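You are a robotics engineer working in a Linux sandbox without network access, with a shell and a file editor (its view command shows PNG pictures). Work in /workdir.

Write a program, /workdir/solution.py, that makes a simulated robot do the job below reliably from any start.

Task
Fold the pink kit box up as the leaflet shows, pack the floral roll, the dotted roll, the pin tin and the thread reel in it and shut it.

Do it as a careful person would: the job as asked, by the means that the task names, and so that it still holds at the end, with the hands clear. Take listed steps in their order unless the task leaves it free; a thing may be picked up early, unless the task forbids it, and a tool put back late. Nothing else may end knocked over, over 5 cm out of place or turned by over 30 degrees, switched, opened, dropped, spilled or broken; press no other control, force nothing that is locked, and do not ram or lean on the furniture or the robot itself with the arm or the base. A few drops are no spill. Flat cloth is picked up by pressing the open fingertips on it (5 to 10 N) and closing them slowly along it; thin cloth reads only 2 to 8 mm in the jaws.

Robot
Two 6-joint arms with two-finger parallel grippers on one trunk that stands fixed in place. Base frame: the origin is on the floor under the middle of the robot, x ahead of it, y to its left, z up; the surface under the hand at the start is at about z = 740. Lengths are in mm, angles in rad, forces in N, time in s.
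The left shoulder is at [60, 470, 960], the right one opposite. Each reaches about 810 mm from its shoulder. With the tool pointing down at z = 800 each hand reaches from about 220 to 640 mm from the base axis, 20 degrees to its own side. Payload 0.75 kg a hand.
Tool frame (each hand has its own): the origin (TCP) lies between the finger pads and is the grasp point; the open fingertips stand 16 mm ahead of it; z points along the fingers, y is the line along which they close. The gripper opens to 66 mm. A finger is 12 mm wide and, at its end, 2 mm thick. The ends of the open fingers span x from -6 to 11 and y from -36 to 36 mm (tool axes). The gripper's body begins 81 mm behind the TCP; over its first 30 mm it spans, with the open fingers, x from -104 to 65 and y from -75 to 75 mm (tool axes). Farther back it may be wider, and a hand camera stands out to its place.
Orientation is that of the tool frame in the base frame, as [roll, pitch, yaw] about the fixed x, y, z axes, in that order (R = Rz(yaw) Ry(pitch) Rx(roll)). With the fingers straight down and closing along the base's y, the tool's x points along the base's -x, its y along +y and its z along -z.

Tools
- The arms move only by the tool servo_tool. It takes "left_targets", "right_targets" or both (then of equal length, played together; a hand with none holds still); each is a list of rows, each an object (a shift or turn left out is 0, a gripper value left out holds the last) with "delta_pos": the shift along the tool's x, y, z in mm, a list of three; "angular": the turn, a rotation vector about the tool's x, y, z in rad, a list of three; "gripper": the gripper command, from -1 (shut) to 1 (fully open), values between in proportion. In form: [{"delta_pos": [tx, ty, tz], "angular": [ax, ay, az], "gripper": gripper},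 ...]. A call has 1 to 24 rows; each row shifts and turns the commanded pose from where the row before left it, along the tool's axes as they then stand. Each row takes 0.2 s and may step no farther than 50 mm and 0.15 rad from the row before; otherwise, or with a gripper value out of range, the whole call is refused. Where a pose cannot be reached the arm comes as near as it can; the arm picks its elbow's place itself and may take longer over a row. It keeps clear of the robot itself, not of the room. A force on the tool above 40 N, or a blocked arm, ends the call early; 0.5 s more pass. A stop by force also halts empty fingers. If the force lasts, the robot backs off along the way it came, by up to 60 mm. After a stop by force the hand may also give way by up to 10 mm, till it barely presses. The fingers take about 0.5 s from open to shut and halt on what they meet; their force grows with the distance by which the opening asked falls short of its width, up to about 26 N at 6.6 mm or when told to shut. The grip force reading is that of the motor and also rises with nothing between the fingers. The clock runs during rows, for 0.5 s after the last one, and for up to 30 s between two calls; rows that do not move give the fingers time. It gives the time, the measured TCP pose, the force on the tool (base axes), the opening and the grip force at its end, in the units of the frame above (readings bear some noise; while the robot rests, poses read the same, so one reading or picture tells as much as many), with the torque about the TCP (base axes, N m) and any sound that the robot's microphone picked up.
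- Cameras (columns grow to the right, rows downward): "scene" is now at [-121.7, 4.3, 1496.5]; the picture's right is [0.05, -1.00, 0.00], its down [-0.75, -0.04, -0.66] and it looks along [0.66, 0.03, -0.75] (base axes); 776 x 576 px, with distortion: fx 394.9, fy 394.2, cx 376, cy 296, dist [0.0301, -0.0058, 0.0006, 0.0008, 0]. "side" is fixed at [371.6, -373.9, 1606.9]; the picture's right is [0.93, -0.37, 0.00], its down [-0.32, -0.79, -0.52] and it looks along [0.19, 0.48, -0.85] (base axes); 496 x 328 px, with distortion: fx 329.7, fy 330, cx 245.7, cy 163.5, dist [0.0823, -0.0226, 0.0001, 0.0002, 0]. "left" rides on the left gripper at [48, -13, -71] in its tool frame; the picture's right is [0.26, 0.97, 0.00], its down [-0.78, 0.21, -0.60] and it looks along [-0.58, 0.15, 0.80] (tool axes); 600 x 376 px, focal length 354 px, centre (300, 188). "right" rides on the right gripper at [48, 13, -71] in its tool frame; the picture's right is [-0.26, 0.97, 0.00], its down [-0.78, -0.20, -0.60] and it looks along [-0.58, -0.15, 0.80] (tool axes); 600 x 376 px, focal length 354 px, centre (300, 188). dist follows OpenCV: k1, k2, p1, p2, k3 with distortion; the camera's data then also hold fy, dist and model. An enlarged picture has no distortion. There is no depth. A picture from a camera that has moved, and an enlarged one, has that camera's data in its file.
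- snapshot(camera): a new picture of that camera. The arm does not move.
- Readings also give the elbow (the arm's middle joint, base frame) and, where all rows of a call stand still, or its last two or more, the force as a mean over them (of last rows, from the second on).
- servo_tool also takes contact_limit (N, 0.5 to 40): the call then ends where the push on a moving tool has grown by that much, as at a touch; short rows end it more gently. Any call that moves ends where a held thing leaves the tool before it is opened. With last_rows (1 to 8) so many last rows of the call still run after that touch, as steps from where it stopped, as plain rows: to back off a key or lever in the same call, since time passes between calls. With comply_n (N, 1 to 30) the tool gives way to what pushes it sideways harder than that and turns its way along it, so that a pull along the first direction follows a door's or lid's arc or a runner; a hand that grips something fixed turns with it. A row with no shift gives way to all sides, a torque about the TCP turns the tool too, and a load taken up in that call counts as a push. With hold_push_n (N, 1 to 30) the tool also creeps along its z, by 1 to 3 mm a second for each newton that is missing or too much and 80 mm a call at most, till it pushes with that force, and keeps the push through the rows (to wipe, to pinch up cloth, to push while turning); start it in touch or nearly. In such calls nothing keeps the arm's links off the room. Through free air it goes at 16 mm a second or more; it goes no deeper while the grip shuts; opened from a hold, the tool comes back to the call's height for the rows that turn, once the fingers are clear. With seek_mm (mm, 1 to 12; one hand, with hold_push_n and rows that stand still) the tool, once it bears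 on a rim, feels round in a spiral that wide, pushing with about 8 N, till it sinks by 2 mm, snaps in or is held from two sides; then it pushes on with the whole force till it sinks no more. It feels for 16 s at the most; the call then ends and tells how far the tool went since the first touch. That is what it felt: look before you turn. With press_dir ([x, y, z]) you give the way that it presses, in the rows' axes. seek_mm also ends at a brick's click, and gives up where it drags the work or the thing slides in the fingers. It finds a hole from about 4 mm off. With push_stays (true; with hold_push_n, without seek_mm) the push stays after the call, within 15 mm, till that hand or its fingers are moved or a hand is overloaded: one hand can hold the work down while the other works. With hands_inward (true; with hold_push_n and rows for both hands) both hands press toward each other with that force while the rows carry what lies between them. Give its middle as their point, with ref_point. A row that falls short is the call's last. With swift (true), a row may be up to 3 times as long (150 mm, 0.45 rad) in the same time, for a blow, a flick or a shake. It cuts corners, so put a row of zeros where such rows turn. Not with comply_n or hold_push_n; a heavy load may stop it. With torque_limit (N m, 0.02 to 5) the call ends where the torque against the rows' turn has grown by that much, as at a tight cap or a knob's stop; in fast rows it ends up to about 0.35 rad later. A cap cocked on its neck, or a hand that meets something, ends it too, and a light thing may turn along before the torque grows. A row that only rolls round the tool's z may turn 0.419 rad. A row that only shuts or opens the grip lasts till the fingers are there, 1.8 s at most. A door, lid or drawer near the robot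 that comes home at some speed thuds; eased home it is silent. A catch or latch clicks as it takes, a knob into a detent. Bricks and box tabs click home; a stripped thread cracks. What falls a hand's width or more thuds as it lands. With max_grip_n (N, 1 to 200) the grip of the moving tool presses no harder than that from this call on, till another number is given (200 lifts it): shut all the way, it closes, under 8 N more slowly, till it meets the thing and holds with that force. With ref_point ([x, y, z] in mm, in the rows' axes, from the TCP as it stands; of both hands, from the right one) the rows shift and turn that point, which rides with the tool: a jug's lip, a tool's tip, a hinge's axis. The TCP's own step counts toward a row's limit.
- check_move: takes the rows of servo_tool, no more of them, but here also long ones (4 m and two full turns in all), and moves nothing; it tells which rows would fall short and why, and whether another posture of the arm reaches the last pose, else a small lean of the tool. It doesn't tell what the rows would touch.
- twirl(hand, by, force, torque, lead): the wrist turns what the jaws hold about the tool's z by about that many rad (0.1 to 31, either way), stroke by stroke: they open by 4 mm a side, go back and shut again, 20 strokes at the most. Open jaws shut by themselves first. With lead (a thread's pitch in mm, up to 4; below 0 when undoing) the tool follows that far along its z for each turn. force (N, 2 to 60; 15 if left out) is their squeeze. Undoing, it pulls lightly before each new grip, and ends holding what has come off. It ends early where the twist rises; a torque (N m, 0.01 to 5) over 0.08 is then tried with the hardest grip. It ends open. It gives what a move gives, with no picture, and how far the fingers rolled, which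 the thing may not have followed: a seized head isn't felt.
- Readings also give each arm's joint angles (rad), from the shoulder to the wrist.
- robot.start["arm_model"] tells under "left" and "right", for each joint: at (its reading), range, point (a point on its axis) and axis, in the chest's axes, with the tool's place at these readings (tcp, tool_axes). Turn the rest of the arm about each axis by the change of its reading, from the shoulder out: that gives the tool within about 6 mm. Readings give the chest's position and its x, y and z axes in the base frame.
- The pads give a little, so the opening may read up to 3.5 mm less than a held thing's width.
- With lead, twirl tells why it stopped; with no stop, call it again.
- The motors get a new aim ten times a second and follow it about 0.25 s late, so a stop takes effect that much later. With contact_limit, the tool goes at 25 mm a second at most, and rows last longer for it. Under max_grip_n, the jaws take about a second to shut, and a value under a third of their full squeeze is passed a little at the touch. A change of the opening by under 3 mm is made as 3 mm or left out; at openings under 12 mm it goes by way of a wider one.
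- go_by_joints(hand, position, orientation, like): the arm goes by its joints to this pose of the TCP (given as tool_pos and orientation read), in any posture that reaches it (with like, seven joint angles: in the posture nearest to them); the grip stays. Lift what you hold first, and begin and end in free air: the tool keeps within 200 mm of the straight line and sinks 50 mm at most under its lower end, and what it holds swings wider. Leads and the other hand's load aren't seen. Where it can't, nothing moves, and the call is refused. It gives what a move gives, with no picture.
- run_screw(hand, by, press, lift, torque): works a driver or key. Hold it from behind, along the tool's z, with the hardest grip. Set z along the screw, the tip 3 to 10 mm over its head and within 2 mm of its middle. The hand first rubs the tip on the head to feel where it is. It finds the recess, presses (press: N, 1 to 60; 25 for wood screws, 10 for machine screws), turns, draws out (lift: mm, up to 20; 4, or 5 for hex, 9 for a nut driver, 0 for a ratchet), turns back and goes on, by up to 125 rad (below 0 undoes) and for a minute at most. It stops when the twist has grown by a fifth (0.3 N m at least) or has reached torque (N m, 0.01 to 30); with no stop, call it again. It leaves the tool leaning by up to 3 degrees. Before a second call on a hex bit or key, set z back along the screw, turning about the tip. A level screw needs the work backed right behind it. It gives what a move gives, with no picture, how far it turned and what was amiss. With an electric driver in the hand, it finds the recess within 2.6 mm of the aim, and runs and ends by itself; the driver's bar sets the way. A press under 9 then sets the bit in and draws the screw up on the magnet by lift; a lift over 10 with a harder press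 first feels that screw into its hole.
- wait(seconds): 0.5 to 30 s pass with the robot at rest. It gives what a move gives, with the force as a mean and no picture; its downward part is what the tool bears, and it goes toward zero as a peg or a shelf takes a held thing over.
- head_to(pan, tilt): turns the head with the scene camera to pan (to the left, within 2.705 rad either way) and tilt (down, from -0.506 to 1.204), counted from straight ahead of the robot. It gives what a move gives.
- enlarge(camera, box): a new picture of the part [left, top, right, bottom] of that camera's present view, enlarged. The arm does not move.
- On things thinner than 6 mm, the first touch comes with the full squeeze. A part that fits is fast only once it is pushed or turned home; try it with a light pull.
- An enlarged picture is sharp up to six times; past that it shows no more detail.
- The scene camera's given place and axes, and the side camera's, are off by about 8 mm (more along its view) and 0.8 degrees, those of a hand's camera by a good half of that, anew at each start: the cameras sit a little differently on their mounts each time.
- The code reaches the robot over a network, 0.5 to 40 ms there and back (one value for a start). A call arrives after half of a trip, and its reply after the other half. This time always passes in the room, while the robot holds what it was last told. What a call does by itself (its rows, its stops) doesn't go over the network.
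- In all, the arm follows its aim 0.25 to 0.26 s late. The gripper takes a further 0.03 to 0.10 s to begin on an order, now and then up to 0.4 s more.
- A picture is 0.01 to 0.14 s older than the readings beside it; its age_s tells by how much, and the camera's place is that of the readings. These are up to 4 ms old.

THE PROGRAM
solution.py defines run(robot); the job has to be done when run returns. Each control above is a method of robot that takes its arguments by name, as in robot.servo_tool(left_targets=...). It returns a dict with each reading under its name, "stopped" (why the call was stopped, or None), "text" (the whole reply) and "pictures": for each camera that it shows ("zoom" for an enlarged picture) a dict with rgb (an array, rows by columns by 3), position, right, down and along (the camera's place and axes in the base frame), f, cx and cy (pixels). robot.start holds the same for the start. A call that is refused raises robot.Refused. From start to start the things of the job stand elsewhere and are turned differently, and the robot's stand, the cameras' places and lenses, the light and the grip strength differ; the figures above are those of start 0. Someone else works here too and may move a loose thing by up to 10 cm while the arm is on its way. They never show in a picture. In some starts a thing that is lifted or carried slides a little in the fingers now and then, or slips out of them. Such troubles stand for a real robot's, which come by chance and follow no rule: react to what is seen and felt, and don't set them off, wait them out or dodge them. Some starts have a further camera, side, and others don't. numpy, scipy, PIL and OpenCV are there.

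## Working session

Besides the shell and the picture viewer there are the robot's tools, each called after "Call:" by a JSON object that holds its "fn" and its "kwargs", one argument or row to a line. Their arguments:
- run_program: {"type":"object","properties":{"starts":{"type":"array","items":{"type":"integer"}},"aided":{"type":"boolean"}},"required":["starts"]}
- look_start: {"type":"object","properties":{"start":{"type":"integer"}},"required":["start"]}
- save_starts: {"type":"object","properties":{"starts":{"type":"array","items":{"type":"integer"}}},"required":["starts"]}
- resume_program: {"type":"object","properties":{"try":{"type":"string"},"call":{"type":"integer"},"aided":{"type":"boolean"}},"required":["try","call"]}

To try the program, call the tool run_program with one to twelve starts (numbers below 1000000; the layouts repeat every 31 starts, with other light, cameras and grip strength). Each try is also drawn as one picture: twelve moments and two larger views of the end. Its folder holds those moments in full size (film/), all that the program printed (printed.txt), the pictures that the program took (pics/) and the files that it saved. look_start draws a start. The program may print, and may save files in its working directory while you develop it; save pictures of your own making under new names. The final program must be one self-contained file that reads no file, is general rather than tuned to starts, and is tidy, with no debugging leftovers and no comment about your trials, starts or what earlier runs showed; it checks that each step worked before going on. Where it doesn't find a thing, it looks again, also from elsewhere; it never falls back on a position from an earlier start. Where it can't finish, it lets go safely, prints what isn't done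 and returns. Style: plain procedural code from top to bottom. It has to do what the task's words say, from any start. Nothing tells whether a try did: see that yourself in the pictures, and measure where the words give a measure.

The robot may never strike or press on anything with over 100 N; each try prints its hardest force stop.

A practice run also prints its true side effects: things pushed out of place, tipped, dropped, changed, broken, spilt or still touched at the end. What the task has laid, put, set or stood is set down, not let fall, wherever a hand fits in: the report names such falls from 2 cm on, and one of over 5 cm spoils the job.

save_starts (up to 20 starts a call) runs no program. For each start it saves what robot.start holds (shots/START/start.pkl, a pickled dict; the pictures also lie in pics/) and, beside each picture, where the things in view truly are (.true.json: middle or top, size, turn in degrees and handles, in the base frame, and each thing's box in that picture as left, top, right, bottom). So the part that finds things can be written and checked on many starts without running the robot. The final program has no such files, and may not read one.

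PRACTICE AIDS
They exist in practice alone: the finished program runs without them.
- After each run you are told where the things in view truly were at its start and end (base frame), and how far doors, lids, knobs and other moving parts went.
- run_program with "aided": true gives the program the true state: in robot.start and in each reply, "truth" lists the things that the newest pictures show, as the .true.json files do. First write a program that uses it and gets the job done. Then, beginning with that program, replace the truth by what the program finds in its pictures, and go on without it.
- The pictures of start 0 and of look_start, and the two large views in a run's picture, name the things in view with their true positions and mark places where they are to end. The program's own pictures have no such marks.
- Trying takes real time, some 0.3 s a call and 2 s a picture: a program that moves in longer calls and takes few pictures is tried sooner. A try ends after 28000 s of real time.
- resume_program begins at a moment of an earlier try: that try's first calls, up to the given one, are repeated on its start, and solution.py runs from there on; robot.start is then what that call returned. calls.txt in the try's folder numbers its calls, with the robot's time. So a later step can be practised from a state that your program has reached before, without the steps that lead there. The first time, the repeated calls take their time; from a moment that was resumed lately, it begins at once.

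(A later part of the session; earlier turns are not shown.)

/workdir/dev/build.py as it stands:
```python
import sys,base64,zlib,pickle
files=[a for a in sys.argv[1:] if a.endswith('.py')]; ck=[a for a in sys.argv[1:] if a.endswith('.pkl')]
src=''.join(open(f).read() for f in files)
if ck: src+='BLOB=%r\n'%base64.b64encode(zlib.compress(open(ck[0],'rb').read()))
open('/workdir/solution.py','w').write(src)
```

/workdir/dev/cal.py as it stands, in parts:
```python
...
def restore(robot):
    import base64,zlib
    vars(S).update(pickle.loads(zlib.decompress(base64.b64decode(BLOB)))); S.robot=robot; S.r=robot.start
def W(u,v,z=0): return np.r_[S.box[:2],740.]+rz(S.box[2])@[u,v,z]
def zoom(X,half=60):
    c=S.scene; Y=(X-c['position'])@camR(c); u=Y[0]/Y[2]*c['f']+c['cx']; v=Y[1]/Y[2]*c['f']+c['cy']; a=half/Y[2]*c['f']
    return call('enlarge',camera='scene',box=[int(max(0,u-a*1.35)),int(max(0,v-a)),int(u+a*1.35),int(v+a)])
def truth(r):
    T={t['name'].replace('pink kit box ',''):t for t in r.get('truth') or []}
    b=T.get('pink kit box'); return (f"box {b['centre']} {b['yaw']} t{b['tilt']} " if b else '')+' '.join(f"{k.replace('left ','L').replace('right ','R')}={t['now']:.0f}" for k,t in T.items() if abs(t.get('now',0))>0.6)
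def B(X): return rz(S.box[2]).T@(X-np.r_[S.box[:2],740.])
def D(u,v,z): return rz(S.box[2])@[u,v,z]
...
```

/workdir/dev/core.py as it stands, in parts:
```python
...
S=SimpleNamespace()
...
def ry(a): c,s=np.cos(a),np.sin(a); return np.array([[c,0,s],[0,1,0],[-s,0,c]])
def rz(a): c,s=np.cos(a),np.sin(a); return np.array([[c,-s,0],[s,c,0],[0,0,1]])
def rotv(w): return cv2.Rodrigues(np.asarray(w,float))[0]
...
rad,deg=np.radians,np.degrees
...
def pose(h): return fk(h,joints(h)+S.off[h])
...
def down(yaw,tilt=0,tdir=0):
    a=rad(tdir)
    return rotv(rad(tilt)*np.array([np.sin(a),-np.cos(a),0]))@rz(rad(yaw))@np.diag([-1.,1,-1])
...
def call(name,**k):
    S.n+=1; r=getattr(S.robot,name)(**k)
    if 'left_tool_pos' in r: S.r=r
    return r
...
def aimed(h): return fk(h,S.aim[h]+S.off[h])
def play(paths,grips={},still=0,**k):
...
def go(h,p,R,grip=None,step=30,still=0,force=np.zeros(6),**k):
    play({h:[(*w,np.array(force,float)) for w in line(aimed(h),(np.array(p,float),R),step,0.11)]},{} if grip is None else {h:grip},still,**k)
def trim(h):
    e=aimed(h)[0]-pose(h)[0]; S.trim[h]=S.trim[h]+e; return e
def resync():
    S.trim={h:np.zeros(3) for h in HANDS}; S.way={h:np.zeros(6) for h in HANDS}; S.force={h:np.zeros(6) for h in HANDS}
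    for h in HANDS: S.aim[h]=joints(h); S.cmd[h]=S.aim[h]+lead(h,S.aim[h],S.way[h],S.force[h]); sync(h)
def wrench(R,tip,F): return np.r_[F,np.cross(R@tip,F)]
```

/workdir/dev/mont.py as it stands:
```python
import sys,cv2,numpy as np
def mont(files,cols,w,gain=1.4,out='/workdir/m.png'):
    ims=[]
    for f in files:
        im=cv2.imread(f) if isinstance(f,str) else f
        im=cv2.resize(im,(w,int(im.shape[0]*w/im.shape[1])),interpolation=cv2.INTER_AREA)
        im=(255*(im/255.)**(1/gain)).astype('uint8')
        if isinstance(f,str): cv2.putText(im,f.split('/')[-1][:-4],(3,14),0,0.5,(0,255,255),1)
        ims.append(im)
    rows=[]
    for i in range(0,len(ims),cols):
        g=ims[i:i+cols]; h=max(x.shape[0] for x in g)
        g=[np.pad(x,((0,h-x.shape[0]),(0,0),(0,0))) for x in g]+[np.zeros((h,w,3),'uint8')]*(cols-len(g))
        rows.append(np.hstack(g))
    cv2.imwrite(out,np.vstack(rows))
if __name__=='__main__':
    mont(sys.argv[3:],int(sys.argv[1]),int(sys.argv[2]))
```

```bash
cd /workdir/dev; cat > e8.py <<'E'
def mk(h,H,n,flip):
    # returns functions in the panel's section: a outward from the hinge, z up
    n=np.array([*n,0.]); az=deg(S.box[2]+np.arctan2(n[1],n[0])); s=-1 if flip else 1
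    def Rf(t): return down(az-90*s,t,az)
    def at(a,z): return W(*(np.r_[H,0]+n*a+[0,0,z]))
    def inner(w): return np.array([3.2,-s*w/2,16])
    def way(t,w,a,z,Fi=0,Fo=0):
        R=Rf(t); o=np.array([3.2,s*w/2,16])
        return at(a,z)-R@inner(w),R,wrench(R,inner(w),[0,0,-Fi])+wrench(R,o,[0,0,-Fo])
    def show(tag,pic=True):
        p,R=pose(h); w=S.r[h+'_opening']; f=lambda X:np.array([(B(X)-np.r_[H,0])@n,B(X)[2]])
        print(tag,f(p+R@inner(w)),f(p+R@inner(-w)),'w',w,S.r[h+'_gripper_force'],rz(S.box[2]).T@S.r[h+'_force'],truth(zoom(at(20,20),70)) if pic else '')
    return way,show
def lift(h,H,n,L,flip,N,P,top,d=12,th0=0):
    way,show=mk(h,H,n,flip); w=min(64,L+d+5); t0=-deg(np.arcsin(3.5/w))
    p,R,_=way(t0,w,-d,30); go(h,p,R,grip=w/33-1); p,R,_=way(t0,w,-d,8); go(h,p,R,step=12,still=1); trim(h)
    play({h:[way(t0,w,-d,5),way(t0,w,-d,2.5),way(t0,w,-d,2.5,P/2,1),way(t0,w,-d,2.5,P,2)]},still=1); show('press',False)
    w=L*np.cos(rad(th0))+d-1; play({h:[way(t0,w,-d,2.5,P,2)]},{h:-1},still=4,max_grip_n=N); show('squeeze',False)
    path=[]
    for th in np.linspace(th0,top,int((top-th0)/5)+1)[1:]:
        E=np.array([L*np.cos(rad(th))+d,L*np.sin(rad(th))]); E0=np.array([L*np.cos(rad(th0))+d,L*np.sin(rad(th0))])
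        t=t0+deg(np.arctan2(E[1],E[0])-np.arctan2(E0[1],E0[0])); w=E@[np.cos(rad(t)),np.sin(rad(t))]-1; path.append(way(t,w,-d,2.5,P))
    play({h:path}); show('top %.0f'%t,False)
    play({h:[way(t,w+8,-d,2.5,P)]},{h:min(1,(w+10)/33-1)},still=1); play({h:[way(t,w+8,-d,6),way(t,w+8,-d-5,30),way(t,w+8,-d-5,60)]}); show('off')
    go(h,aimed(h)[0]+[0,0,30],down(deg(S.box[2])+90))
def run(robot):
    restore(robot); resync(); h='left'
    lift(h,(-101.5,0),(-1,0),45.7,False,15,18,35)
    lift(h,(101.5,0),(1,0),45.7,True,10,15,35)
E
python3 build.py core.py vis1.py cal.py e8.py ck27.pkl
```

```text
(no output)
```

Call:
{"fn": "resume_program", "kwargs": {
  "try": "runs/007_start27",
  "call": 35,
  "aided": true
}}

```text
start 27: the program ran to its end; ended at 71 s after 20 calls; force stops 0; side effects: none; picture: runs/013_start27/film.png
truly, at the start (base frame, mm): pink kit box middle [315.0, 170.0, 741.0], turned -102.0 degrees; floral roll middle [422.0, -86.0, 754.0], turned 93.0 degrees; pink kit box inside top [316.0, 169.0, 743.0], turned -102.0 degrees; dotted roll middle [441.0, -198.0, 754.0], turned 52.0 degrees; pin tin middle [305.0, -154.0, 750.0], turned -84.0 degrees; thread reel middle [305.0, -61.0, 757.0], turned 176.0 degrees; pink kit box right back ear middle [385.0, 28.0, 741.0], turned to 0.0 degrees (shut 90.0, open 0.0); pink kit box right side middle [289.0, 48.0, 741.0], turned to 0.0 degrees (shut 90.0, open 0.0); pink kit box back wall middle [412.0, 149.0, 741.0], turned to -0.0 degrees (shut 90.0, open 0.0); pink kit box front wall middle [218.0, 191.0, 741.0], turned to -0.0 degrees (shut 90.0, open 0.0); pink kit box right lid wing middle [483.0, 17.0, 741.0], turned to 0.0 degrees (shut 90.0, open 0.0); pink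 kit box wall top middle [192.0, 196.0, 741.0], turned to -0.0 degrees (shut 90.0, open 0.0); pink kit box left side middle [341.0, 291.0, 741.0], turned to 0.0 degrees (shut 90.0, open 0.0); pink kit box right front ear middle [189.0, 70.0, 741.0], turned to -0.0 degrees (shut 90.0, open 0.0); pink kit box inner wall middle [168.0, 201.0, 741.0], turned to -0.0 degrees (shut 90.0, open 0.0); pink kit box left back ear middle [437.0, 270.0, 741.0], turned to 0.0 degrees (shut 90.0, open 0.0)
truly, at the end (base frame, mm): pink kit box middle [317.0, 177.0, 742.0], turned -103.0 degrees; floral roll middle [422.0, -86.0, 754.0], turned 93.0 degrees; pink kit box inside top [318.0, 177.0, 743.0], turned -103.0 degrees; dotted roll middle [441.0, -198.0, 754.0], turned 52.0 degrees; pin tin middle [305.0, -154.0, 750.0], turned -84.0 degrees; thread reel middle [305.0, -61.0, 757.0], turned 176.0 degrees; pink kit box right side middle [289.0, 56.0, 742.0], turned to 0.3 degrees (shut 90.0, open 0.0); pink kit box right back ear middle [385.0, 34.0, 742.0], turned to 0.0 degrees (shut 90.0, open 0.0); pink kit box right front ear middle [190.0, 79.0, 742.0], turned to 0.1 degrees (shut 90.0, open 0.0); pink kit box back wall middle [413.0, 155.0, 742.0], turned to -0.0 degrees (shut 90.0, open 0.0); pink kit box front wall middle [220.0, 199.0, 742.0], turned to 0.1 degrees (shut 90.0, open 0.0); pink kit box wall top middle [195.0, 205.0, 742.0], turned to -0.0 degrees (shut 90.0, open 0.0); pink kit box inner wall middle [170.0, 211.0, 742.0], turned to -0.0 degrees (shut 90.0, open 0.0); pink kit box right lid wing middle [482.0, 22.0, 742.0], turned to 0.0 degrees (shut 90.0, open 0.0); pink kit box lid middle [505.0, 134.0, 741.0], turned to -0.0 degrees (shut 90.0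, open 0.0); pink kit box left side middle [344.0, 298.0, 742.0], turned to 0.1 degrees (shut 90.0, open 0.0)
truly, parts that move: pink kit box right back ear turns from 90 (shut) to 0 (open) degrees: 0 at the start, 0 to 0 on the way, 0 at the end; pink kit box right side turns from 90 (shut) to 0 (open) degrees: 0 at the start, 0 to 0.3 on the way, 0.3 at the end; pink kit box back wall turns from 90 (shut) to 0 (open) degrees: -0 at the start, -0 to 0.1 on the way, -0 at the end; pink kit box front wall turns from 90 (shut) to 0 (open) degrees: -0 at the start, -0 to 0.1 on the way, 0.1 at the end; pink kit box right lid wing turns from 90 (shut) to 0 (open) degrees: 0 at the start, 0 to 0 on the way, 0 at the end; pink kit box wall top turns from 90 (shut) to 0 (open) degrees: -0 at the start, -0 to -0 on the way, -0 at the end; pink kit box left side turns from 90 (shut) to 0 (open) degrees: 0 at the start, 0 to 0.2 on the way, 0.1 at the end; pink kit box right front ear turns from 90 (shut) to 0 (open) degrees: -0 at the start, -0 to 0.1 on the way, 0.1 at the end
press [-11.5   1.8] [52.1 -1.1] w 63.7 1.5 [ 3.2  1.2 25.3] 
squeeze [-9.9  2.1] [45.4 -0.2] w 55.4 11.9 [-0.4 -4.3 20.1] 
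top 25 [-7.7  2.8] [20.1 14.4] w 30.1 0.1 [-0.6  1.4 12.6] 
off [-18.4  59.1] [40.8 86.2] w 65.1 0.0 [ 0.7  0.7 -2.8] box [315.0, 171.0, 742.0] -102.0 t0 
press [-12.2   3.1] [52.1  0.5] w 64.4 0.0 [-3.4 -0.6 22.6] 
squeeze [-11.7   2.9] [44.6  0.8] w 56.4 8.4 [0.9 2.  9.2] 
top 25 [-10.    3.8] [15.4 14.7] w 27.6 0.0 [2.8 2.7 3.2] 
off [-17.5  60. ] [41.2 87. ] w 64.6 0.0 [-0.9 -0.1 -3.2] box [317.0, 177.0, 742.0] -103.0 t0
```

```bash
cd /workdir/dev; python3 - <<'E'
s=open('e8.py').read()
s=s.replace("path.append(way(t,w,-d,2.5,P))\n    play({h:path}); show('top %.0f'%t,False)","play({h:[way(t,w,-d,2.5,P)]}); show('%.0f %.0f'%(th,t))\n        if S.r[h+'_opening']<w-8: break")
s=s.replace("truth(zoom(at(20,20),70))","truth(call('snapshot',camera=h))")
open('e9.py','w').write(s)
E
python3 build.py core.py vis1.py cal.py e9.py ck27.pkl
```

```text
(no output)
```

Call:
{"fn": "resume_program", "kwargs": {
  "try": "runs/007_start27",
  "call": 35,
  "aided": true
}}

```text
start 27: the program ran to its end; ended at 73 s after 32 calls; force stops 0; side effects: none; picture: runs/014_start27/film.png
truly, at the start (base frame, mm): pink kit box middle [315.0, 170.0, 741.0], turned -102.0 degrees; floral roll middle [422.0, -86.0, 754.0], turned 93.0 degrees; pink kit box inside top [316.0, 169.0, 743.0], turned -102.0 degrees; dotted roll middle [441.0, -198.0, 754.0], turned 52.0 degrees; pin tin middle [305.0, -154.0, 750.0], turned -84.0 degrees; thread reel middle [305.0, -61.0, 757.0], turned 176.0 degrees; pink kit box right back ear middle [385.0, 28.0, 741.0], turned to 0.0 degrees (shut 90.0, open 0.0); pink kit box right side middle [289.0, 48.0, 741.0], turned to 0.0 degrees (shut 90.0, open 0.0); pink kit box back wall middle [412.0, 149.0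, 741.0], turned to -0.0 degrees (shut 90.0, open 0.0); pink kit box front wall middle [218.0, 191.0, 741.0], turned to -0.0 degrees (shut 90.0, open 0.0); pink kit box right lid wing middle [483.0, 17.0, 741.0], turned to 0.0 degrees (shut 90.0, open 0.0); pink kit box wall top middle [192.0, 196.0, 741.0], turned to -0.0 degrees (shut 90.0, open 0.0); pink kit box left side middle [341.0, 291.0, 741.0], turned to 0.0 degrees (shut 90.0, open 0.0); pink kit box right front ear middle [189.0, 70.0, 741.0], turned to -0.0 degrees (shut 90.0, open 0.0); pink kit box inner wall middle [168.0, 201.0, 741.0], turned to -0.0 degrees (shut 90.0, open 0.0); pink kit box left back ear middle [437.0, 270.0, 741.0], turned to 0.0 degrees (shut 90.0, open 0.0)
truly, at the end (base frame, mm): pink kit box middle [318.0, 173.0, 742.0], turned -102.0 degrees; floral roll middle [422.0, -86.0, 754.0], turned 93.0 degrees; pink kit box inside top [319.0, 173.0, 743.0], turned -102.0 degrees; dotted roll middle [441.0, -198.0, 754.0], turned 52.0 degrees; pin tin middle [305.0, -154.0, 750.0], turned -84.0 degrees; thread reel middle [305.0, -61.0, 757.0], turned 176.0 degrees; pink kit box right side middle [291.0, 52.0, 742.0], turned to 0.0 degrees (shut 90.0, open 0.0); pink kit box right back ear middle [388.0, 31.0, 742.0], turned to 0.0 degrees (shut 90.0, open 0.0); pink kit box right front ear middle [192.0, 74.0, 742.0], turned to 0.0 degrees (shut 90.0, open 0.0); pink kit box back wall middle [415.0, 152.0, 742.0], turned to 0.0 degrees (shut 90.0, open 0.0); pink kit box front wall middle [221.0, 194.0, 742.0], turned to 0.0 degrees (shut 90.0, open 0.0); pink kit box wall top middle [195.0, 200.0, 742.0], turned to -0.0 degrees (shut 90.0, open 0.0); pink kit box inner wall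 middle [171.0, 205.0, 742.0], turned to -0.0 degrees (shut 90.0, open 0.0); pink kit box right lid wing middle [485.0, 20.0, 742.0], turned to 0.0 degrees (shut 90.0, open 0.0); pink kit box lid middle [507.0, 132.0, 742.0], turned to -0.0 degrees (shut 90.0, open 0.0); pink kit box left side middle [344.0, 295.0, 742.0], turned to 0.1 degrees (shut 90.0, open 0.0)
truly, parts that move: pink kit box right back ear turns from 90 (shut) to 0 (open) degrees: 0 at the start, 0 to 0 on the way, 0 at the end; pink kit box right side turns from 90 (shut) to 0 (open) degrees: 0 at the start, 0 to 8.8 on the way, 0 at the end; pink kit box back wall turns from 90 (shut) to 0 (open) degrees: -0 at the start, -0 to -0 on the way, 0 at the end; pink kit box front wall turns from 90 (shut) to 0 (open) degrees: -0 at the start, -0 to -0 on the way, 0 at the end; pink kit box right lid wing turns from 90 (shut) to 0 (open) degrees: 0 at the start, 0 to 0 on the way, 0 at the end; pink kit box wall top turns from 90 (shut) to 0 (open) degrees: -0 at the start, -0 to -0 on the way, -0 at the end; pink kit box left side turns from 90 (shut) to 0 (open) degrees: 0 at the start, 0 to 13.5 on the way, 0.1 at the end; pink kit box right front ear turns from 90 (shut) to 0 (open) degrees: -0 at the start, -0 to -0 on the way, 0 at the end
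press [-11.6   1.8] [51.8 -1.1] w 63.5 1.3 [ 2.9  0.9 25.5] 
squeeze [-10.2   2.1] [45.4 -0.3] w 55.7 12.0 [-0.2 -3.4 19.5] 
5 1 [-10.4   2.1] [44.9  3.5] w 55.4 16.4 [-0.9 -4.1 21.8] box [315.0, 171.0, 741.0] -102.0 t0 Lside=5
10 5 [-10.3   2.1] [44.6  7. ] w 55.2 15.1 [-3.1 -5.5 22.8] box [315.0, 171.0, 741.0] -102.0 t0 Lside=9
15 9 [-10.6   2.3] [43.8 10.6] w 55.0 13.7 [-2.8 -5.3 22.2] box [315.0, 171.0, 741.0] -102.0 t0 Lside=14
20 13 [-6.1  2.3] [22.7  8.4] w 29.4 0.9 [ 2.8 -0.9 16.3] box [316.0, 174.0, 741.0] -102.0 t0 
off [-18.6  59.1] [45.8 73.6] w 66.0 0.0 [-1.  -0.1 -2.9] box [316.0, 172.0, 742.0] -102.0 t0 
press [-11.1   3.2] [50.4  0.4] w 61.6 0.1 [-6.3 -1.9 25.2] 
squeeze [-9.2  2.9] [45.   0.5] w 54.3 9.8 [ 1.9  1.1 14.8] 
5 1 [-9.   3.1] [45.2  4.2] w 54.3 9.2 [ 2.6  1.2 12.7] box [316.0, 170.0, 741.0] -102.0 t0 Rside=5
10 5 [-9.3  3.1] [44.6  7.5] w 54.1 9.0 [ 3.2  0.8 11.8] box [316.0, 170.0, 741.0] -102.0 t0 Rside=9
15 9 [-7.7  3.2] [34.   9.3] w 42.1 0.6 [-0.5 -1.6 10.5] box [316.0, 169.0, 741.0] -102.0 t0 
off [-16.5  59.1] [48.8 69. ] w 66.0 0.1 [ 0.1 -1.  -3. ] box [318.0, 173.0, 742.0] -102.0 t0
```

```bash
cd /workdir; ls runs/014_start27/pics | grep png; python3 dev/mont.py 3 520 $(ls runs/014_start27/pics/*left.png | tail -9 | head -6)
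```

```text
053_left.png
055_left.png
057_left.png
059_left.png
063_left.png
071_left.png
073_left.png
075_left.png
079_left.png
```

View /workdir/m.png

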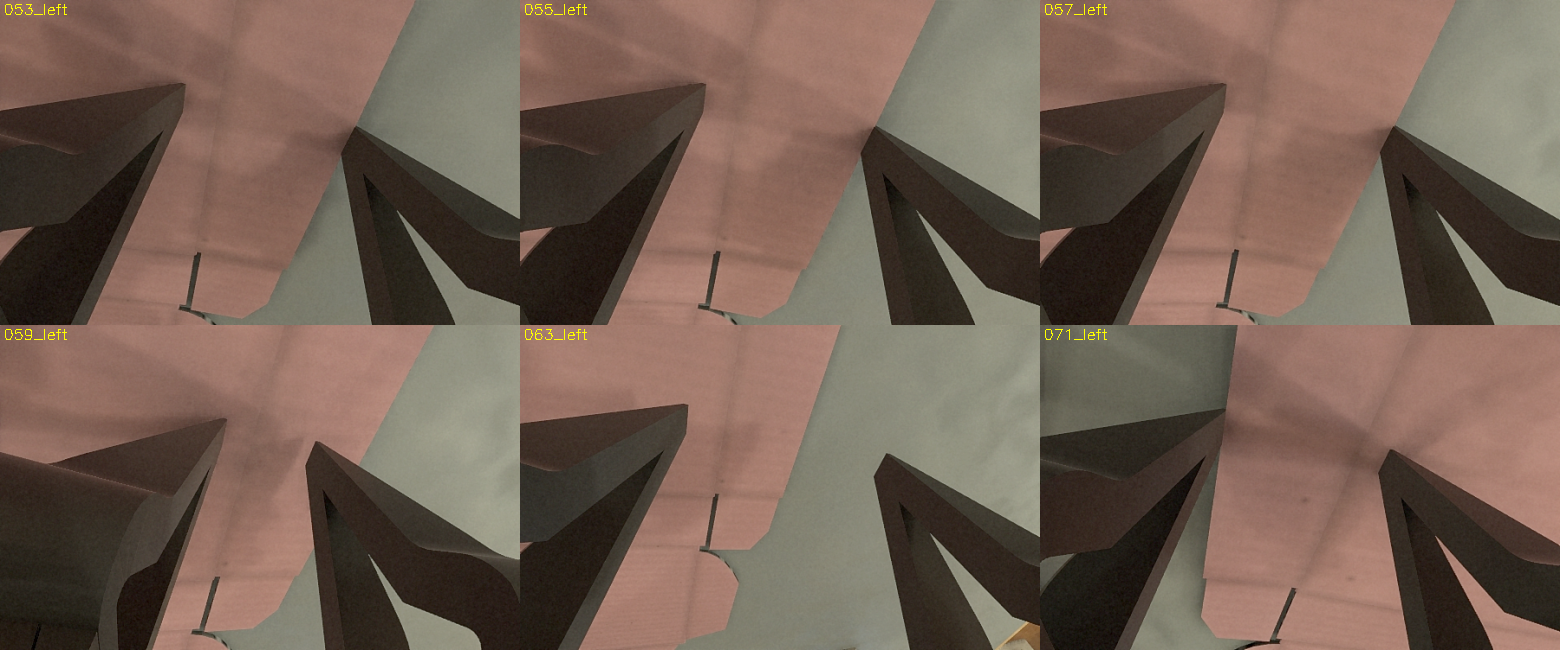

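```bash
cd /workdir/dev; python3 - <<'E'
s=open('e8.py').read()
s=s[:s.index('def lift')]+'''
def relook(h):
    r=call('snapshot',camera=h); T={t['name']:t for t in r['truth']}; b=T['pink kit box']
    S.box=np.r_[np.array(b['centre'][:2])+[-2.7,.3],rad(b['yaw']+.3)]; return truth(r)
def lift(h,H,n,L,flip,N,P,top,d=12,up=0,rate=2.5,hold=0):
    way,show=mk(h,H,n,flip); w=min(64,L+d+5); t0=-deg(np.arcsin((3.2-up)/w)); Fo=1 if up==0 else 0
    p,R,_=way(t0,w,-d,30); go(h,p,R,grip=w/33-1); p,R,_=way(t0,w,-d,8); go(h,p,R,step=12,still=1); trim(h)
    play({h:[way(t0,w,-d,5),way(t0,w,-d,2.5),way(t0,w,-d,2.5,P/2,0),way(t0,w,-d,2.5,P,Fo)]},still=1)
    w=L+d-1; play({h:[way(t0,w,-d,2.5,P,0)]},{h:-1},still=5,max_grip_n=N); show('squeeze',False); out=[]; last=0
    for th1 in (8,12,16,20,25,30):
        if th1>top: break
        path=[]
        for th in np.linspace(last,th1,int(np.ceil((th1-last)/rate))+1)[1:]:
            E=np.array([L*np.cos(rad(th))+d,L*np.sin(rad(th))])
            t=t0+deg(np.arctan2(E[1],E[0])); w=E@[np.cos(rad(t)),np.sin(rad(t))]-1; path.append(way(t,w,-d,2.5,P))
        play({h:path}); last=th1; out.append((th1,S.r[h+'_opening'],S.r[h+'_gripper_force']))
        if S.r[h+'_opening']<w-6: break
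    if hold: call('wait',seconds=hold); out.append(S.r[h+'_opening'])
    play({h:[way(t,w+8,-d,2.5,P)]},{h:min(1,(w+10)/33-1)},still=1); play({h:[way(t,w+8,-d,6),way(t,w+8,-d-5,30),way(t,w+8,-d-5,60)]})
    print('N',N,'P',P,'up',up,'rate',rate,out,relook(h)); return last==top and S.r[h+'_opening']>0 and out[-1][1]>w-6 if not hold else False
def run(robot):
    restore(robot); resync(); h='left'
    A=(h,(-101.5,0),(-1,0),45.7,False)
    lift(*A,12,15,8,hold=15)
    for N,P,up,rate in ((7,12,0,1),(10,15,0,1),(10,15,1,1),(10,15,1.5,2.5),(15,20,1,1),(20,25,0,1),(26,30,0,1)):
        if lift(*A,N,P,30,up=up,rate=rate): A=(h,(101.5,0),(1,0),45.7,True)
'''
open('e10.py','w').write(s)
E
python3 build.py core.py vis1.py cal.py e10.py ck27.pkl
```

```text
(no output)
```

Call:
{"fn": "resume_program", "kwargs": {
  "try": "runs/007_start27",
  "call": 35,
  "aided": true
}}

```text
start 27: the program ran to its end; ended at 159 s after 80 calls; force stops 2, the hardest at 50 N; side effects: none; picture: runs/015_start27/film.png
truly, at the start (base frame, mm): pink kit box middle [315.0, 170.0, 741.0], turned -102.0 degrees; floral roll middle [422.0, -86.0, 754.0], turned 93.0 degrees; pink kit box inside top [316.0, 169.0, 743.0], turned -102.0 degrees; dotted roll middle [441.0, -198.0, 754.0], turned 52.0 degrees; pin tin middle [305.0, -154.0, 750.0], turned -84.0 degrees; thread reel middle [305.0, -61.0, 757.0], turned 176.0 degrees; pink kit box right back ear middle [385.0, 28.0, 741.0], turned to 0.0 degrees (shut 90.0, open 0.0); pink kit box right side middle [289.0, 48.0, 741.0], turned to 0.0 degrees (shut 90.0, open 0.0); pink kit box back wall middle [412.0, 149.0, 741.0], turned to -0.0 degrees (shut 90.0, open 0.0); pink kit box front wall middle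 [218.0, 191.0, 741.0], turned to -0.0 degrees (shut 90.0, open 0.0); pink kit box right lid wing middle [483.0, 17.0, 741.0], turned to 0.0 degrees (shut 90.0, open 0.0); pink kit box wall top middle [192.0, 196.0, 741.0], turned to -0.0 degrees (shut 90.0, open 0.0); pink kit box left side middle [341.0, 291.0, 741.0], turned to 0.0 degrees (shut 90.0, open 0.0); pink kit box right front ear middle [189.0, 70.0, 741.0], turned to -0.0 degrees (shut 90.0, open 0.0); pink kit box inner wall middle [168.0, 201.0, 741.0], turned to -0.0 degrees (shut 90.0, open 0.0); pink kit box left back ear middle [437.0, 270.0, 741.0], turned to 0.0 degrees (shut 90.0, open 0.0)
truly, at the end (base frame, mm): pink kit box middle [320.0, 154.0, 742.0], turned -100.0 degrees; floral roll middle [422.0, -86.0, 754.0], turned 93.0 degrees; pink kit box inside top [321.0, 153.0, 743.0], turned -100.0 degrees; dotted roll middle [441.0, -198.0, 754.0], turned 52.0 degrees; pin tin middle [305.0, -154.0, 750.0], turned -84.0 degrees; thread reel middle [305.0, -61.0, 757.0], turned 176.0 degrees; pink kit box left side middle [341.0, 276.0, 744.0], turned to 6.2 degrees (shut 90.0, open 0.0); pink kit box left back ear middle [438.0, 259.0, 744.0], turned to 0.1 degrees (shut 90.0, open 0.0); pink kit box left front ear middle [240.0, 293.0, 744.0], turned to 0.0 degrees (shut 90.0, open 0.0); pink kit box back wall middle [417.0, 137.0, 742.0], turned to -0.0 degrees (shut 90.0, open 0.0); pink kit box front wall middle [222.0, 170.0, 742.0], turned to 0.1 degrees (shut 90.0, open 0.0); pink kit box wall top middle [196.0, 175.0, 742.0], turned to -0.0 degrees (shut 90.0, open 0.0); pink kit box right back ear middle [396.0, 15.0, 742.0], turned to 0.1 degrees (shut 90.0, open 0.0); pink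 kit box right side middle [298.0, 31.0, 742.0], turned to 0.0 degrees (shut 90.0, open 0.0); pink kit box inner wall middle [171.0, 179.0, 742.0], turned to -0.0 degrees (shut 90.0, open 0.0); pink kit box left lid wing middle [532.0, 233.0, 742.0], turned to 0.0 degrees (shut 90.0, open 0.0)
truly, parts that move: pink kit box right back ear turns from 90 (shut) to 0 (open) degrees: 0 at the start, 0 to 0.1 on the way, 0.1 at the end; pink kit box right side turns from 90 (shut) to 0 (open) degrees: 0 at the start, 0 to 0 on the way, 0 at the end; pink kit box back wall turns from 90 (shut) to 0 (open) degrees: -0 at the start, -0 to 0.1 on the way, -0 at the end; pink kit box front wall turns from 90 (shut) to 0 (open) degrees: -0 at the start, -0 to 0.1 on the way, 0.1 at the end; pink kit box right lid wing turns from 90 (shut) to 0 (open) degrees: 0 at the start, 0 to 0 on the way, 0 at the end; pink kit box wall top turns from 90 (shut) to 0 (open) degrees: -0 at the start, -0 to -0 on the way, -0 at the end; pink kit box left side turns from 90 (shut) to 0 (open) degrees: 0 at the start, 0 to 20.7 on the way, 6.2 at the end; pink kit box right front ear turns from 90 (shut) to 0 (open) degrees: -0 at the start, -0 to -0 on the way, -0 at the end
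squeeze [-10.1   2.1] [45.   0.2] w 55.2 9.2 [-0.8 -7.4 18.8] 
N 12 P 15 up 0 rate 2.5 [(8, 55.0, 10.0), 54.7] box [315.0, 168.0, 742.0] -102.0 t0 
squeeze [-9.  2.] [46.  -0.2] w 55.0 4.9 [-0.9 -0.5 10.3] 
N 7 P 12 up 0 rate 1 [(8, 54.7, 4.4), (12, 38.4, 1.0)] box [315.0, 168.0, 742.0] -102.0 t0 
squeeze [-9.3  2.1] [44.7  0.2] w 54.1 8.4 [-2.  -4.4 18.2] 
N 10 P 15 up 0 rate 1 [(8, 53.8, 7.6), (12, 32.9, 0.3)] box [317.0, 166.0, 742.0] -102.0 t0 
squeeze [-11.3   2.1] [45.5  0.8] w 56.8 9.5 [-0.8 -1.8 18.9] 
N 10 P 15 up 1 rate 1 [(8, 55.9, 9.4), (12, 55.7, 8.5), (16, 55.2, 8.5), (20, 36.1, 0.5)] box [318.0, 166.0, 742.0] -102.0 t0 
squeeze [-10.3   2.1] [45.4  1.4] w 55.7 8.8 [-0.3 -4.1 18.3] 
N 10 P 15 up 1.5 rate 2.5 [(8, 55.0, 9.6), (12, 54.7, 8.5), (16, 54.5, 7.8), (20, 54.1, 9.0), (25, 42.3, 0.1)] box [320.0, 164.0, 742.0] -101.0 t0 Lside=4
squeeze [-10.1   1.9] [44.4  0.7] w 54.5 12.4 [ 0.3 -0.3 19.9] 
N 15 P 20 up 1 rate 1 [(8, 51.8, 15.3), (12, 42.3, 14.2)] box [319.0, 157.0, 742.0] -100.0 t0 Lside=5
squeeze [-8.2  1.9] [45.5  0.4] w 53.8 18.2 [-1.6 -4.8 28.4] 
STOP stopped in row 2 (left hand): the force on the tool passed its limit at 50 N (the readings are from after the stop); the commanded pose is now the measured one
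N 20 P 25 up 0 rate 1 [(8, 53.4, 19.6), (12, 50.8, 18.1), (16, 50.6, 17.7), (20, 43.7, 13.3)] box [319.0, 156.0, 741.0] -100.0 t0 Lside=5
squeeze [-3.8  1.7] [44.6  0. ] w 48.5 26.3 [-0.8 -1.6 30.6] 
STOP stopped in row 2 (left hand): the force on the tool passed its limit at 47 N (the readings are from after the stop); the commanded pose is now the measured one
N 26 P 30 up 0 rate 1 [(8, 42.6, 25.3)] box [320.0, 154.0, 742.0] -100.0 t0 Lside=6
```

```bash
cd /workdir/dev; python3 - <<'E'
s=open('e10.py').read()
s=s[:s.index('def lift')]+'''
def lift(h,H,n,L,flip,N,P,top,d=12,up=0):
    way,show=mk(h,H,n,flip); w=min(64,L+d+5); t0=-deg(np.arcsin((3.2-up)/w)); Fo=1 if up==0 else 0
    p,R,_=way(t0,w,-d,30); go(h,p,R,grip=w/33-1); p,R,_=way(t0,w,-d,8); go(h,p,R,step=12,still=1); trim(h)
    play({h:[way(t0,w,-d,5),way(t0,w,-d,2.5),way(t0,w,-d,2.5,P/2,0),way(t0,w,-d,2.5,P,Fo)]},still=1)
    w=L+d-1; play({h:[way(t0,w,-d,2.5,P,0)]},{h:-1},still=5,max_grip_n=N); print('N',N,'P',P,'up',up)
    for th in np.arange(0,top,2):
        E=np.array([L*np.cos(rad(th))+d,L*np.sin(rad(th))])
        t=t0+deg(np.arctan2(E[1],E[0])); w=E@[np.cos(rad(t)),np.sin(rad(t))]-1; play({h:[way(t,w,-d,2.5,P)]})
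        r=call('snapshot',camera=h); a=[x['now'] for x in r['truth'] if x['name'].endswith('left side')][0]
        p,R=pose(h); o=S.r[h+'_opening']; I=B(p+R@[3.2,-o/2,16]); O=B(p+R@[3.2,o/2,16]); e=O-[-101.5,0,1.5]; c,s=np.cos(rad(a)),np.sin(rad(a))
        print('%d th %.1f tip along %.2f across %.2f inner %.1f %.2f w %.1f F %.1f v %.1f'%(th,a,-e[0]*c+e[2]*s,e[0]*s+e[2]*c,I[0]+101.5,I[2],o,S.r[h+'_gripper_force'],O[1]))
        if o<w-6: break
    play({h:[way(t,w+8,-d,2.5,P)]},{h:min(1,(w+10)/33-1)},still=1); play({h:[way(t,w+8,-d,6),way(t,w+8,-d-5,30),way(t,w+8,-d-5,60)]})
    print(relook(h))
def run(robot):
    restore(robot); resync(); h='left'
    A=(h,(-101.5,0),(-1,0),45.7,False)
    lift(*A,9,18,31,up=0); lift(*A,9,18,31,up=1.6)
'''
open('e11.py','w').write(s)
E
python3 build.py core.py vis1.py cal.py e11.py ck27.pkl
```

```text
(no output)
```

Call:
{"fn": "resume_program", "kwargs": {
  "try": "runs/007_start27",
  "call": 35,
  "aided": true
}}

```text
start 27: the program ran to its end; ended at 75 s after 44 calls; force stops 0; side effects: none; picture: runs/016_start27/film.png
truly, at the start (base frame, mm): pink kit box middle [315.0, 170.0, 741.0], turned -102.0 degrees; floral roll middle [422.0, -86.0, 754.0], turned 93.0 degrees; pink kit box inside top [316.0, 169.0, 743.0], turned -102.0 degrees; dotted roll middle [441.0, -198.0, 754.0], turned 52.0 degrees; pin tin middle [305.0, -154.0, 750.0], turned -84.0 degrees; thread reel middle [305.0, -61.0, 757.0], turned 176.0 degrees; pink kit box right back ear middle [385.0, 28.0, 741.0], turned to 0.0 degrees (shut 90.0, open 0.0); pink kit box right side middle [289.0, 48.0, 741.0], turned to 0.0 degrees (shut 90.0, open 0.0); pink kit box back wall middle [412.0, 149.0, 741.0],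 turned to -0.0 degrees (shut 90.0, open 0.0); pink kit box front wall middle [218.0, 191.0, 741.0], turned to -0.0 degrees (shut 90.0, open 0.0); pink kit box right lid wing middle [483.0, 17.0, 741.0], turned to 0.0 degrees (shut 90.0, open 0.0); pink kit box wall top middle [192.0, 196.0, 741.0], turned to -0.0 degrees (shut 90.0, open 0.0); pink kit box left side middle [341.0, 291.0, 741.0], turned to 0.0 degrees (shut 90.0, open 0.0); pink kit box right front ear middle [189.0, 70.0, 741.0], turned to -0.0 degrees (shut 90.0, open 0.0); pink kit box inner wall middle [168.0, 201.0, 741.0], turned to -0.0 degrees (shut 90.0, open 0.0); pink kit box left back ear middle [437.0, 270.0, 741.0], turned to 0.0 degrees (shut 90.0, open 0.0)
truly, at the end (base frame, mm): pink kit box middle [317.0, 170.0, 742.0], turned -102.0 degrees; floral roll middle [422.0, -86.0, 754.0], turned 93.0 degrees; pink kit box inside top [319.0, 169.0, 743.0], turned -102.0 degrees; dotted roll middle [441.0, -198.0, 754.0], turned 52.0 degrees; pin tin middle [305.0, -154.0, 750.0], turned -84.0 degrees; thread reel middle [305.0, -61.0, 757.0], turned 176.0 degrees; pink kit box left side middle [343.0, 291.0, 742.0], turned to 0.1 degrees (shut 90.0, open 0.0); pink kit box left back ear middle [439.0, 270.0, 742.0], turned to 0.1 degrees (shut 90.0, open 0.0); pink kit box left front ear middle [243.0, 312.0, 742.0], turned to 0.1 degrees (shut 90.0, open 0.0); pink kit box back wall middle [414.0, 149.0, 742.0], turned to 0.0 degrees (shut 90.0, open 0.0); pink kit box front wall middle [220.0, 190.0, 742.0], turned to 0.1 degrees (shut 90.0, open 0.0); pink kit box wall top middle [195.0, 196.0, 742.0], turned to -0.0 degrees (shut 90.0, open 0.0); pink kit box right back ear middle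 [388.0, 28.0, 742.0], turned to 0.0 degrees (shut 90.0, open 0.0); pink kit box inner wall middle [170.0, 201.0, 742.0], turned to -0.0 degrees (shut 90.0, open 0.0); pink kit box left lid wing middle [533.0, 240.0, 742.0], turned to 0.0 degrees (shut 90.0, open 0.0); pink kit box right side middle [291.0, 48.0, 742.0], turned to 0.0 degrees (shut 90.0, open 0.0)
truly, parts that move: pink kit box right back ear turns from 90 (shut) to 0 (open) degrees: 0 at the start, 0 to 0 on the way, 0 at the end; pink kit box right side turns from 90 (shut) to 0 (open) degrees: 0 at the start, 0 to 0 on the way, 0 at the end; pink kit box back wall turns from 90 (shut) to 0 (open) degrees: -0 at the start, -0 to -0 on the way, 0 at the end; pink kit box front wall turns from 90 (shut) to 0 (open) degrees: -0 at the start, -0 to 0.1 on the way, 0.1 at the end; pink kit box right lid wing turns from 90 (shut) to 0 (open) degrees: 0 at the start, 0 to 0 on the way, 0 at the end; pink kit box wall top turns from 90 (shut) to 0 (open) degrees: -0 at the start, -0 to -0 on the way, -0 at the end; pink kit box left side turns from 90 (shut) to 0 (open) degrees: 0 at the start, 0 to 10.5 on the way, 0.1 at the end; pink kit box right front ear turns from 90 (shut) to 0 (open) degrees: -0 at the start, -0 to -0 on the way, -0 at the end
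N 9 P 18 up 0
0 th -0.0 tip along 45.09 across -1.42 inner 10.2 2.11 w 55.4 F 6.0 v -0.7
2 th 1.8 tip along 45.08 across -1.52 inner 10.3 1.97 w 55.4 F 5.9 v -0.7
4 th 3.8 tip along 44.85 across -1.58 inner 10.5 1.98 w 55.4 F 5.6 v -0.6
6 th 5.9 tip along 44.83 across -1.55 inner 10.4 2.06 w 55.2 F 5.7 v -0.8
8 th 0.5 tip along 28.65 across 2.67 inner 8.1 1.97 w 36.8 F 1.9 v -1.2
box [316.0, 171.0, 742.0] -102.0 t0 
N 9 P 18 up 1.6
0 th 0.5 tip along 44.40 across -0.69 inner 10.3 1.84 w 54.7 F 7.3 v 1.2
2 th 1.4 tip along 43.73 across 0.32 inner 10.6 2.12 w 54.3 F 5.7 v 0.8
4 th 3.3 tip along 43.95 across 0.27 inner 10.2 2.03 w 54.1 F 5.2 v 0.9
6 th 5.4 tip along 43.90 across 0.32 inner 10.3 2.07 w 54.1 F 9.7 v 0.5
8 th 6.9 tip along 43.82 across 0.23 inner 10.1 1.99 w 53.8 F 9.0 v 0.6
10 th 8.8 tip along 43.61 across 0.52 inner 10.2 2.28 w 53.6 F 8.8 v 0.5
12 th 10.5 tip along 43.36 across 0.65 inner 10.5 2.36 w 53.6 F 8.4 v 0.9
14 th 0.0 tip along 39.24 across 9.30 inner 10.6 2.15 w 50.6 F 0.1 v 0.1
16 th 0.0 tip along 22.70 across 6.82 inner 8.2 2.38 w 31.5 F 0.0 v -0.5
box [317.0, 170.0, 742.0] -102.0 t0
```

```bash
cd /workdir/dev; python3 - <<'E'
s=open('e10.py').read()
s=s[s.index('def relook'):s.index('def lift')]+'''
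def lift(h,H,n,L,N,P,steps,d=12,up=0,psi=0,rho=0,lat=0):
    n=np.array([*n,0.]); az=S.box[2]+np.arctan2(n[1],n[0]); nn=D(*n); ax=np.cross(nn,[0,0,1]); c=np.cos(rad(psi))
    R0=down(deg(az)-90+psi)@ry(rad(rho)); xt=3.2 if rho==0 else (8.3 if rho>0 else -1.8)
    def way(t,w,a,z,Fi=0,Fl=0):
        R=rotv(ax*rad(t))@R0; tip=np.array([xt,-w/2/c,16])
        return W(*(np.r_[H,0]+n*a+[0,0,z]))-R@tip,R,wrench(R,tip,np.array([0,0,-Fi])-nn*Fl)
    w=min(64*c,L+d+5); t0=-deg(np.arcsin((3.2-up)/w))
    p,R,_=way(t0,w,-d,30); go(h,p,R,grip=w/c/33-1); p,R,_=way(t0,w,-d,8); go(h,p,R,step=12,still=1); trim(h)
    play({h:[way(t0,w,-d,5),way(t0,w,-d,2.5),way(t0,w,-d,2.5,P/2),way(t0,w,-d,2.5,P)]},still=1)
    w=L+d-1; play({h:[way(t0,w,-d,2.5,P,lat)]},{h:-1},still=5,max_grip_n=N); last=0; out=[]
    for th1 in steps:
        path=[]
        for th in np.linspace(last,th1,int(np.ceil((th1-last)/3))+1)[1:]:
            E=np.array([L*np.cos(rad(th))+d,L*np.sin(rad(th))])
            t=t0+deg(np.arctan2(E[1],E[0])); w=E@[np.cos(rad(t)),np.sin(rad(t))]-1; path.append(way(t,w,-d,2.5,P,lat))
        play({h:path}); last=th1; out.append('%d:%.1f/%.1f'%(th1,S.r[h+'_opening'],S.r[h+'_gripper_force']))
        if S.r[h+'_opening']<w-6 or S.r[h+'_gripper_force']<2.5: out.append('SLIP'); break
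    play({h:[way(t,w+6,-d,2.5,P)]},{h:min(1,(w/c+10)/33-1)},still=1); play({h:[way(t,w+8,-d,6),way(t,w+8,-d-5,30),way(t,w+8,-d-5,60)]})
    print('N',N,'up',up,'psi',psi,'rho',rho,'lat',lat,*out,relook(h)[4:])
def run(robot):
    restore(robot); resync(); h='left'
    A=(h,(-101.5,0),(-1,0),45.7)
    for k in range(3):
        for o in ({},{'lat':5},{'psi':15},{'rho':15},{'psi':-15,'rho':-15}): lift(*A,11,20,(6,9,12,15),d=10,up=.7,**o)
'''
open('e12.py','w').write(s)
E
python3 build.py core.py vis1.py cal.py e12.py ck27.pkl
```

```text
(no output)
```

Call:
{"fn": "resume_program", "kwargs": {
  "try": "runs/007_start27",
  "call": 35,
  "aided": true
}}

```text
start 27: the program ran to its end; ended at 215 s after 148 calls; force stops 1, the hardest at 54 N; side effects: none; picture: runs/017_start27/film.png
truly, at the start (base frame, mm): pink kit box middle [315.0, 170.0, 741.0], turned -102.0 degrees; floral roll middle [422.0, -86.0, 754.0], turned 93.0 degrees; pink kit box inside top [316.0, 169.0, 743.0], turned -102.0 degrees; dotted roll middle [441.0, -198.0, 754.0], turned 52.0 degrees; pin tin middle [305.0, -154.0, 750.0], turned -84.0 degrees; thread reel middle [305.0, -61.0, 757.0], turned 176.0 degrees; pink kit box right back ear middle [385.0, 28.0, 741.0], turned to 0.0 degrees (shut 90.0, open 0.0); pink kit box right side middle [289.0, 48.0, 741.0], turned to 0.0 degrees (shut 90.0, open 0.0); pink kit box back wall middle [412.0, 149.0, 741.0], turned to -0.0 degrees (shut 90.0, open 0.0); pink kit box front wall middle [218.0, 191.0, 741.0], turned to -0.0 degrees (shut 90.0, open 0.0); pink kit box right lid wing middle [483.0, 17.0, 741.0], turned to 0.0 degrees (shut 90.0, open 0.0); pink kit box wall top middle [192.0, 196.0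, 741.0], turned to -0.0 degrees (shut 90.0, open 0.0); pink kit box left side middle [341.0, 291.0, 741.0], turned to 0.0 degrees (shut 90.0, open 0.0); pink kit box right front ear middle [189.0, 70.0, 741.0], turned to -0.0 degrees (shut 90.0, open 0.0); pink kit box inner wall middle [168.0, 201.0, 741.0], turned to -0.0 degrees (shut 90.0, open 0.0); pink kit box left back ear middle [437.0, 270.0, 741.0], turned to 0.0 degrees (shut 90.0, open 0.0)
truly, at the end (base frame, mm): pink kit box middle [321.0, 157.0, 742.0], turned -96.0 degrees; floral roll middle [422.0, -86.0, 754.0], turned 93.0 degrees; pink kit box inside top [323.0, 156.0, 743.0], turned -96.0 degrees; dotted roll middle [441.0, -198.0, 754.0], turned 52.0 degrees; pin tin middle [305.0, -154.0, 750.0], turned -84.0 degrees; thread reel middle [305.0, -61.0, 757.0], turned 176.0 degrees; pink kit box left side middle [334.0, 280.0, 742.0], turned to 0.0 degrees (shut 90.0, open 0.0); pink kit box left back ear middle [432.0, 269.0, 742.0], turned to 0.2 degrees (shut 90.0, open 0.0); pink kit box left front ear middle [233.0, 291.0, 742.0], turned to 0.1 degrees (shut 90.0, open 0.0); pink kit box back wall middle [420.0, 146.0, 742.0], turned to -0.0 degrees (shut 90.0, open 0.0); pink kit box front wall middle [222.0, 167.0, 742.0], turned to 0.0 degrees (shut 90.0, open 0.0); pink kit box wall top middle [196.0, 170.0, 742.0], turned to -0.0 degrees (shut 90.0, open 0.0); pink kit box right side middle [307.0, 33.0, 742.0], turned to 0.1 degrees (shut 90.0, open 0.0); pink kit box left lid wing middle [528.0, 249.0, 742.0], turned to 0.0 degrees (shut 90.0, open 0.0); pink kit box inner wall middle [171.0, 173.0, 742.0], turned to -0.0 degrees (shut 90.0, open 0.0); pink kit box right back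 ear middle [405.0, 23.0, 742.0], turned to 0.1 degrees (shut 90.0, open 0.0)
truly, parts that move: pink kit box right back ear turns from 90 (shut) to 0 (open) degrees: 0 at the start, 0 to 0.1 on the way, 0.1 at the end; pink kit box right side turns from 90 (shut) to 0 (open) degrees: 0 at the start, 0 to 0.1 on the way, 0.1 at the end; pink kit box back wall turns from 90 (shut) to 0 (open) degrees: -0 at the start, -0 to 0.1 on the way, -0 at the end; pink kit box front wall turns from 90 (shut) to 0 (open) degrees: -0 at the start, -0 to 0.2 on the way, 0 at the end; pink kit box right lid wing turns from 90 (shut) to 0 (open) degrees: 0 at the start, 0 to 0 on the way, 0 at the end; pink kit box wall top turns from 90 (shut) to 0 (open) degrees: -0 at the start, -0 to -0 on the way, -0 at the end; pink kit box left side turns from 90 (shut) to 0 (open) degrees: 0 at the start, 0 to 13.4 on the way, 0 at the end; pink kit box right front ear turns from 90 (shut) to 0 (open) degrees: -0 at the start, -0 to -0 on the way, -0 at the end
N 11 up 0.7 psi 0 rho 0 lat 0 6:52.9/9.9 9:52.7/8.9 12:52.4/8.8 15:52.2/8.5 [315.0, 170.0, 742.0] -102.0 t0 
N 11 up 0.7 psi 0 rho 0 lat 5 6:52.2/9.4 9:52.2/8.6 12:36.3/0.1 SLIP [317.0, 163.0, 742.0] -100.0 t0 
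N 11 up 0.7 psi 15 rho 0 lat 0 6:56.1/9.1 9:56.1/9.2 12:55.9/9.8 15:55.9/9.3 [317.0, 163.0, 742.0] -100.0 t0 
N 11 up 0.7 psi 0 rho 15 lat 0 6:54.5/8.7 9:43.0/0.1 SLIP [318.0, 163.0, 742.0] -100.0 t0 
N 11 up 0.7 psi -15 rho -15 lat 0 6:41.4/2.2 SLIP [316.0, 164.0, 742.0] -100.0 t0 
N 11 up 0.7 psi 0 rho 0 lat 0 6:52.9/9.3 9:52.9/9.1 12:40.0/0.0 SLIP [316.0, 165.0, 742.0] -100.0 t0 
N 11 up 0.7 psi 0 rho 0 lat 5 6:51.8/9.0 9:51.8/8.7 12:33.1/0.0 SLIP [319.0, 155.0, 742.0] -98.0 t0 
N 11 up 0.7 psi 15 rho 0 lat 0 6:57.3/9.5 9:57.0/9.0 12:56.8/9.4 15:56.8/9.4 [319.0, 157.0, 742.0] -98.0 t0 
N 11 up 0.7 psi 0 rho 15 lat 0 6:53.6/9.5 9:38.9/0.5 SLIP [320.0, 157.0, 742.0] -98.0 t0 
N 11 up 0.7 psi -15 rho -15 lat 0 6:43.9/1.5 SLIP [316.0, 160.0, 742.0] -98.0 t0 
N 11 up 0.7 psi 0 rho 0 lat 0 6:51.8/9.6 9:51.5/9.3 12:51.5/8.2 15:35.4/0.1 SLIP [318.0, 159.0, 742.0] -98.0 t0 
N 11 up 0.7 psi 0 rho 0 lat 5 6:53.1/9.0 9:52.9/9.9 12:43.7/0.1 SLIP [318.0, 153.0, 742.0] -96.0 t0 
N 11 up 0.7 psi 15 rho 0 lat 0 6:56.1/9.8 9:55.9/9.3 12:55.7/9.6 15:55.7/9.9 [318.0, 154.0, 742.0] -96.0 t0 
N 11 up 0.7 psi 0 rho 15 lat 0 6:54.3/9.3 9:35.0/2.2 SLIP [319.0, 154.0, 742.0] -96.0 t0 
STOP stopped in row 2 (left hand): the force on the tool passed its limit at 54 N (the readings are from after the stop); the commanded pose is now the measured one
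N 11 up 0.7 psi -15 rho -15 lat 0 6:40.0/3.6 SLIP [321.0, 157.0, 742.0] -96.0 t0
```

```bash
cd /workdir/dev; python3 - <<'E'
s=open('e12.py').read()
s=s[:s.index('def run')].replace("        if S.r[h+'_opening']<w-6","        out.append(truth(call('snapshot',camera=h))[35:])\n        if S.r[h+'_opening']<w-6")+'''
def run(robot):
    restore(robot); resync(); h='left'
    lift(h,(-101.5,0),(-1,0),45.7,11,20,(15,20,25,30,40,50),d=10,up=.7,psi=15)
    go(h,aimed(h)[0]+[0,0,30],down(0))
    lift(h,(101.5,0),(1,0),45.7,11,20,(15,20,25,30,40,50),d=10,up=.7,psi=-15)
    go(h,aimed(h)[0]+[0,0,30],down(0))
    lift(h,(-97.3,205),(-1,0),37.7,11,20,(15,20,25,30,40,50),d=10,up=.7,psi=25)
'''
open('e13.py','w').write(s)
E
python3 build.py core.py vis1.py cal.py e13.py ck27.pkl
```

```text
(no output)
```

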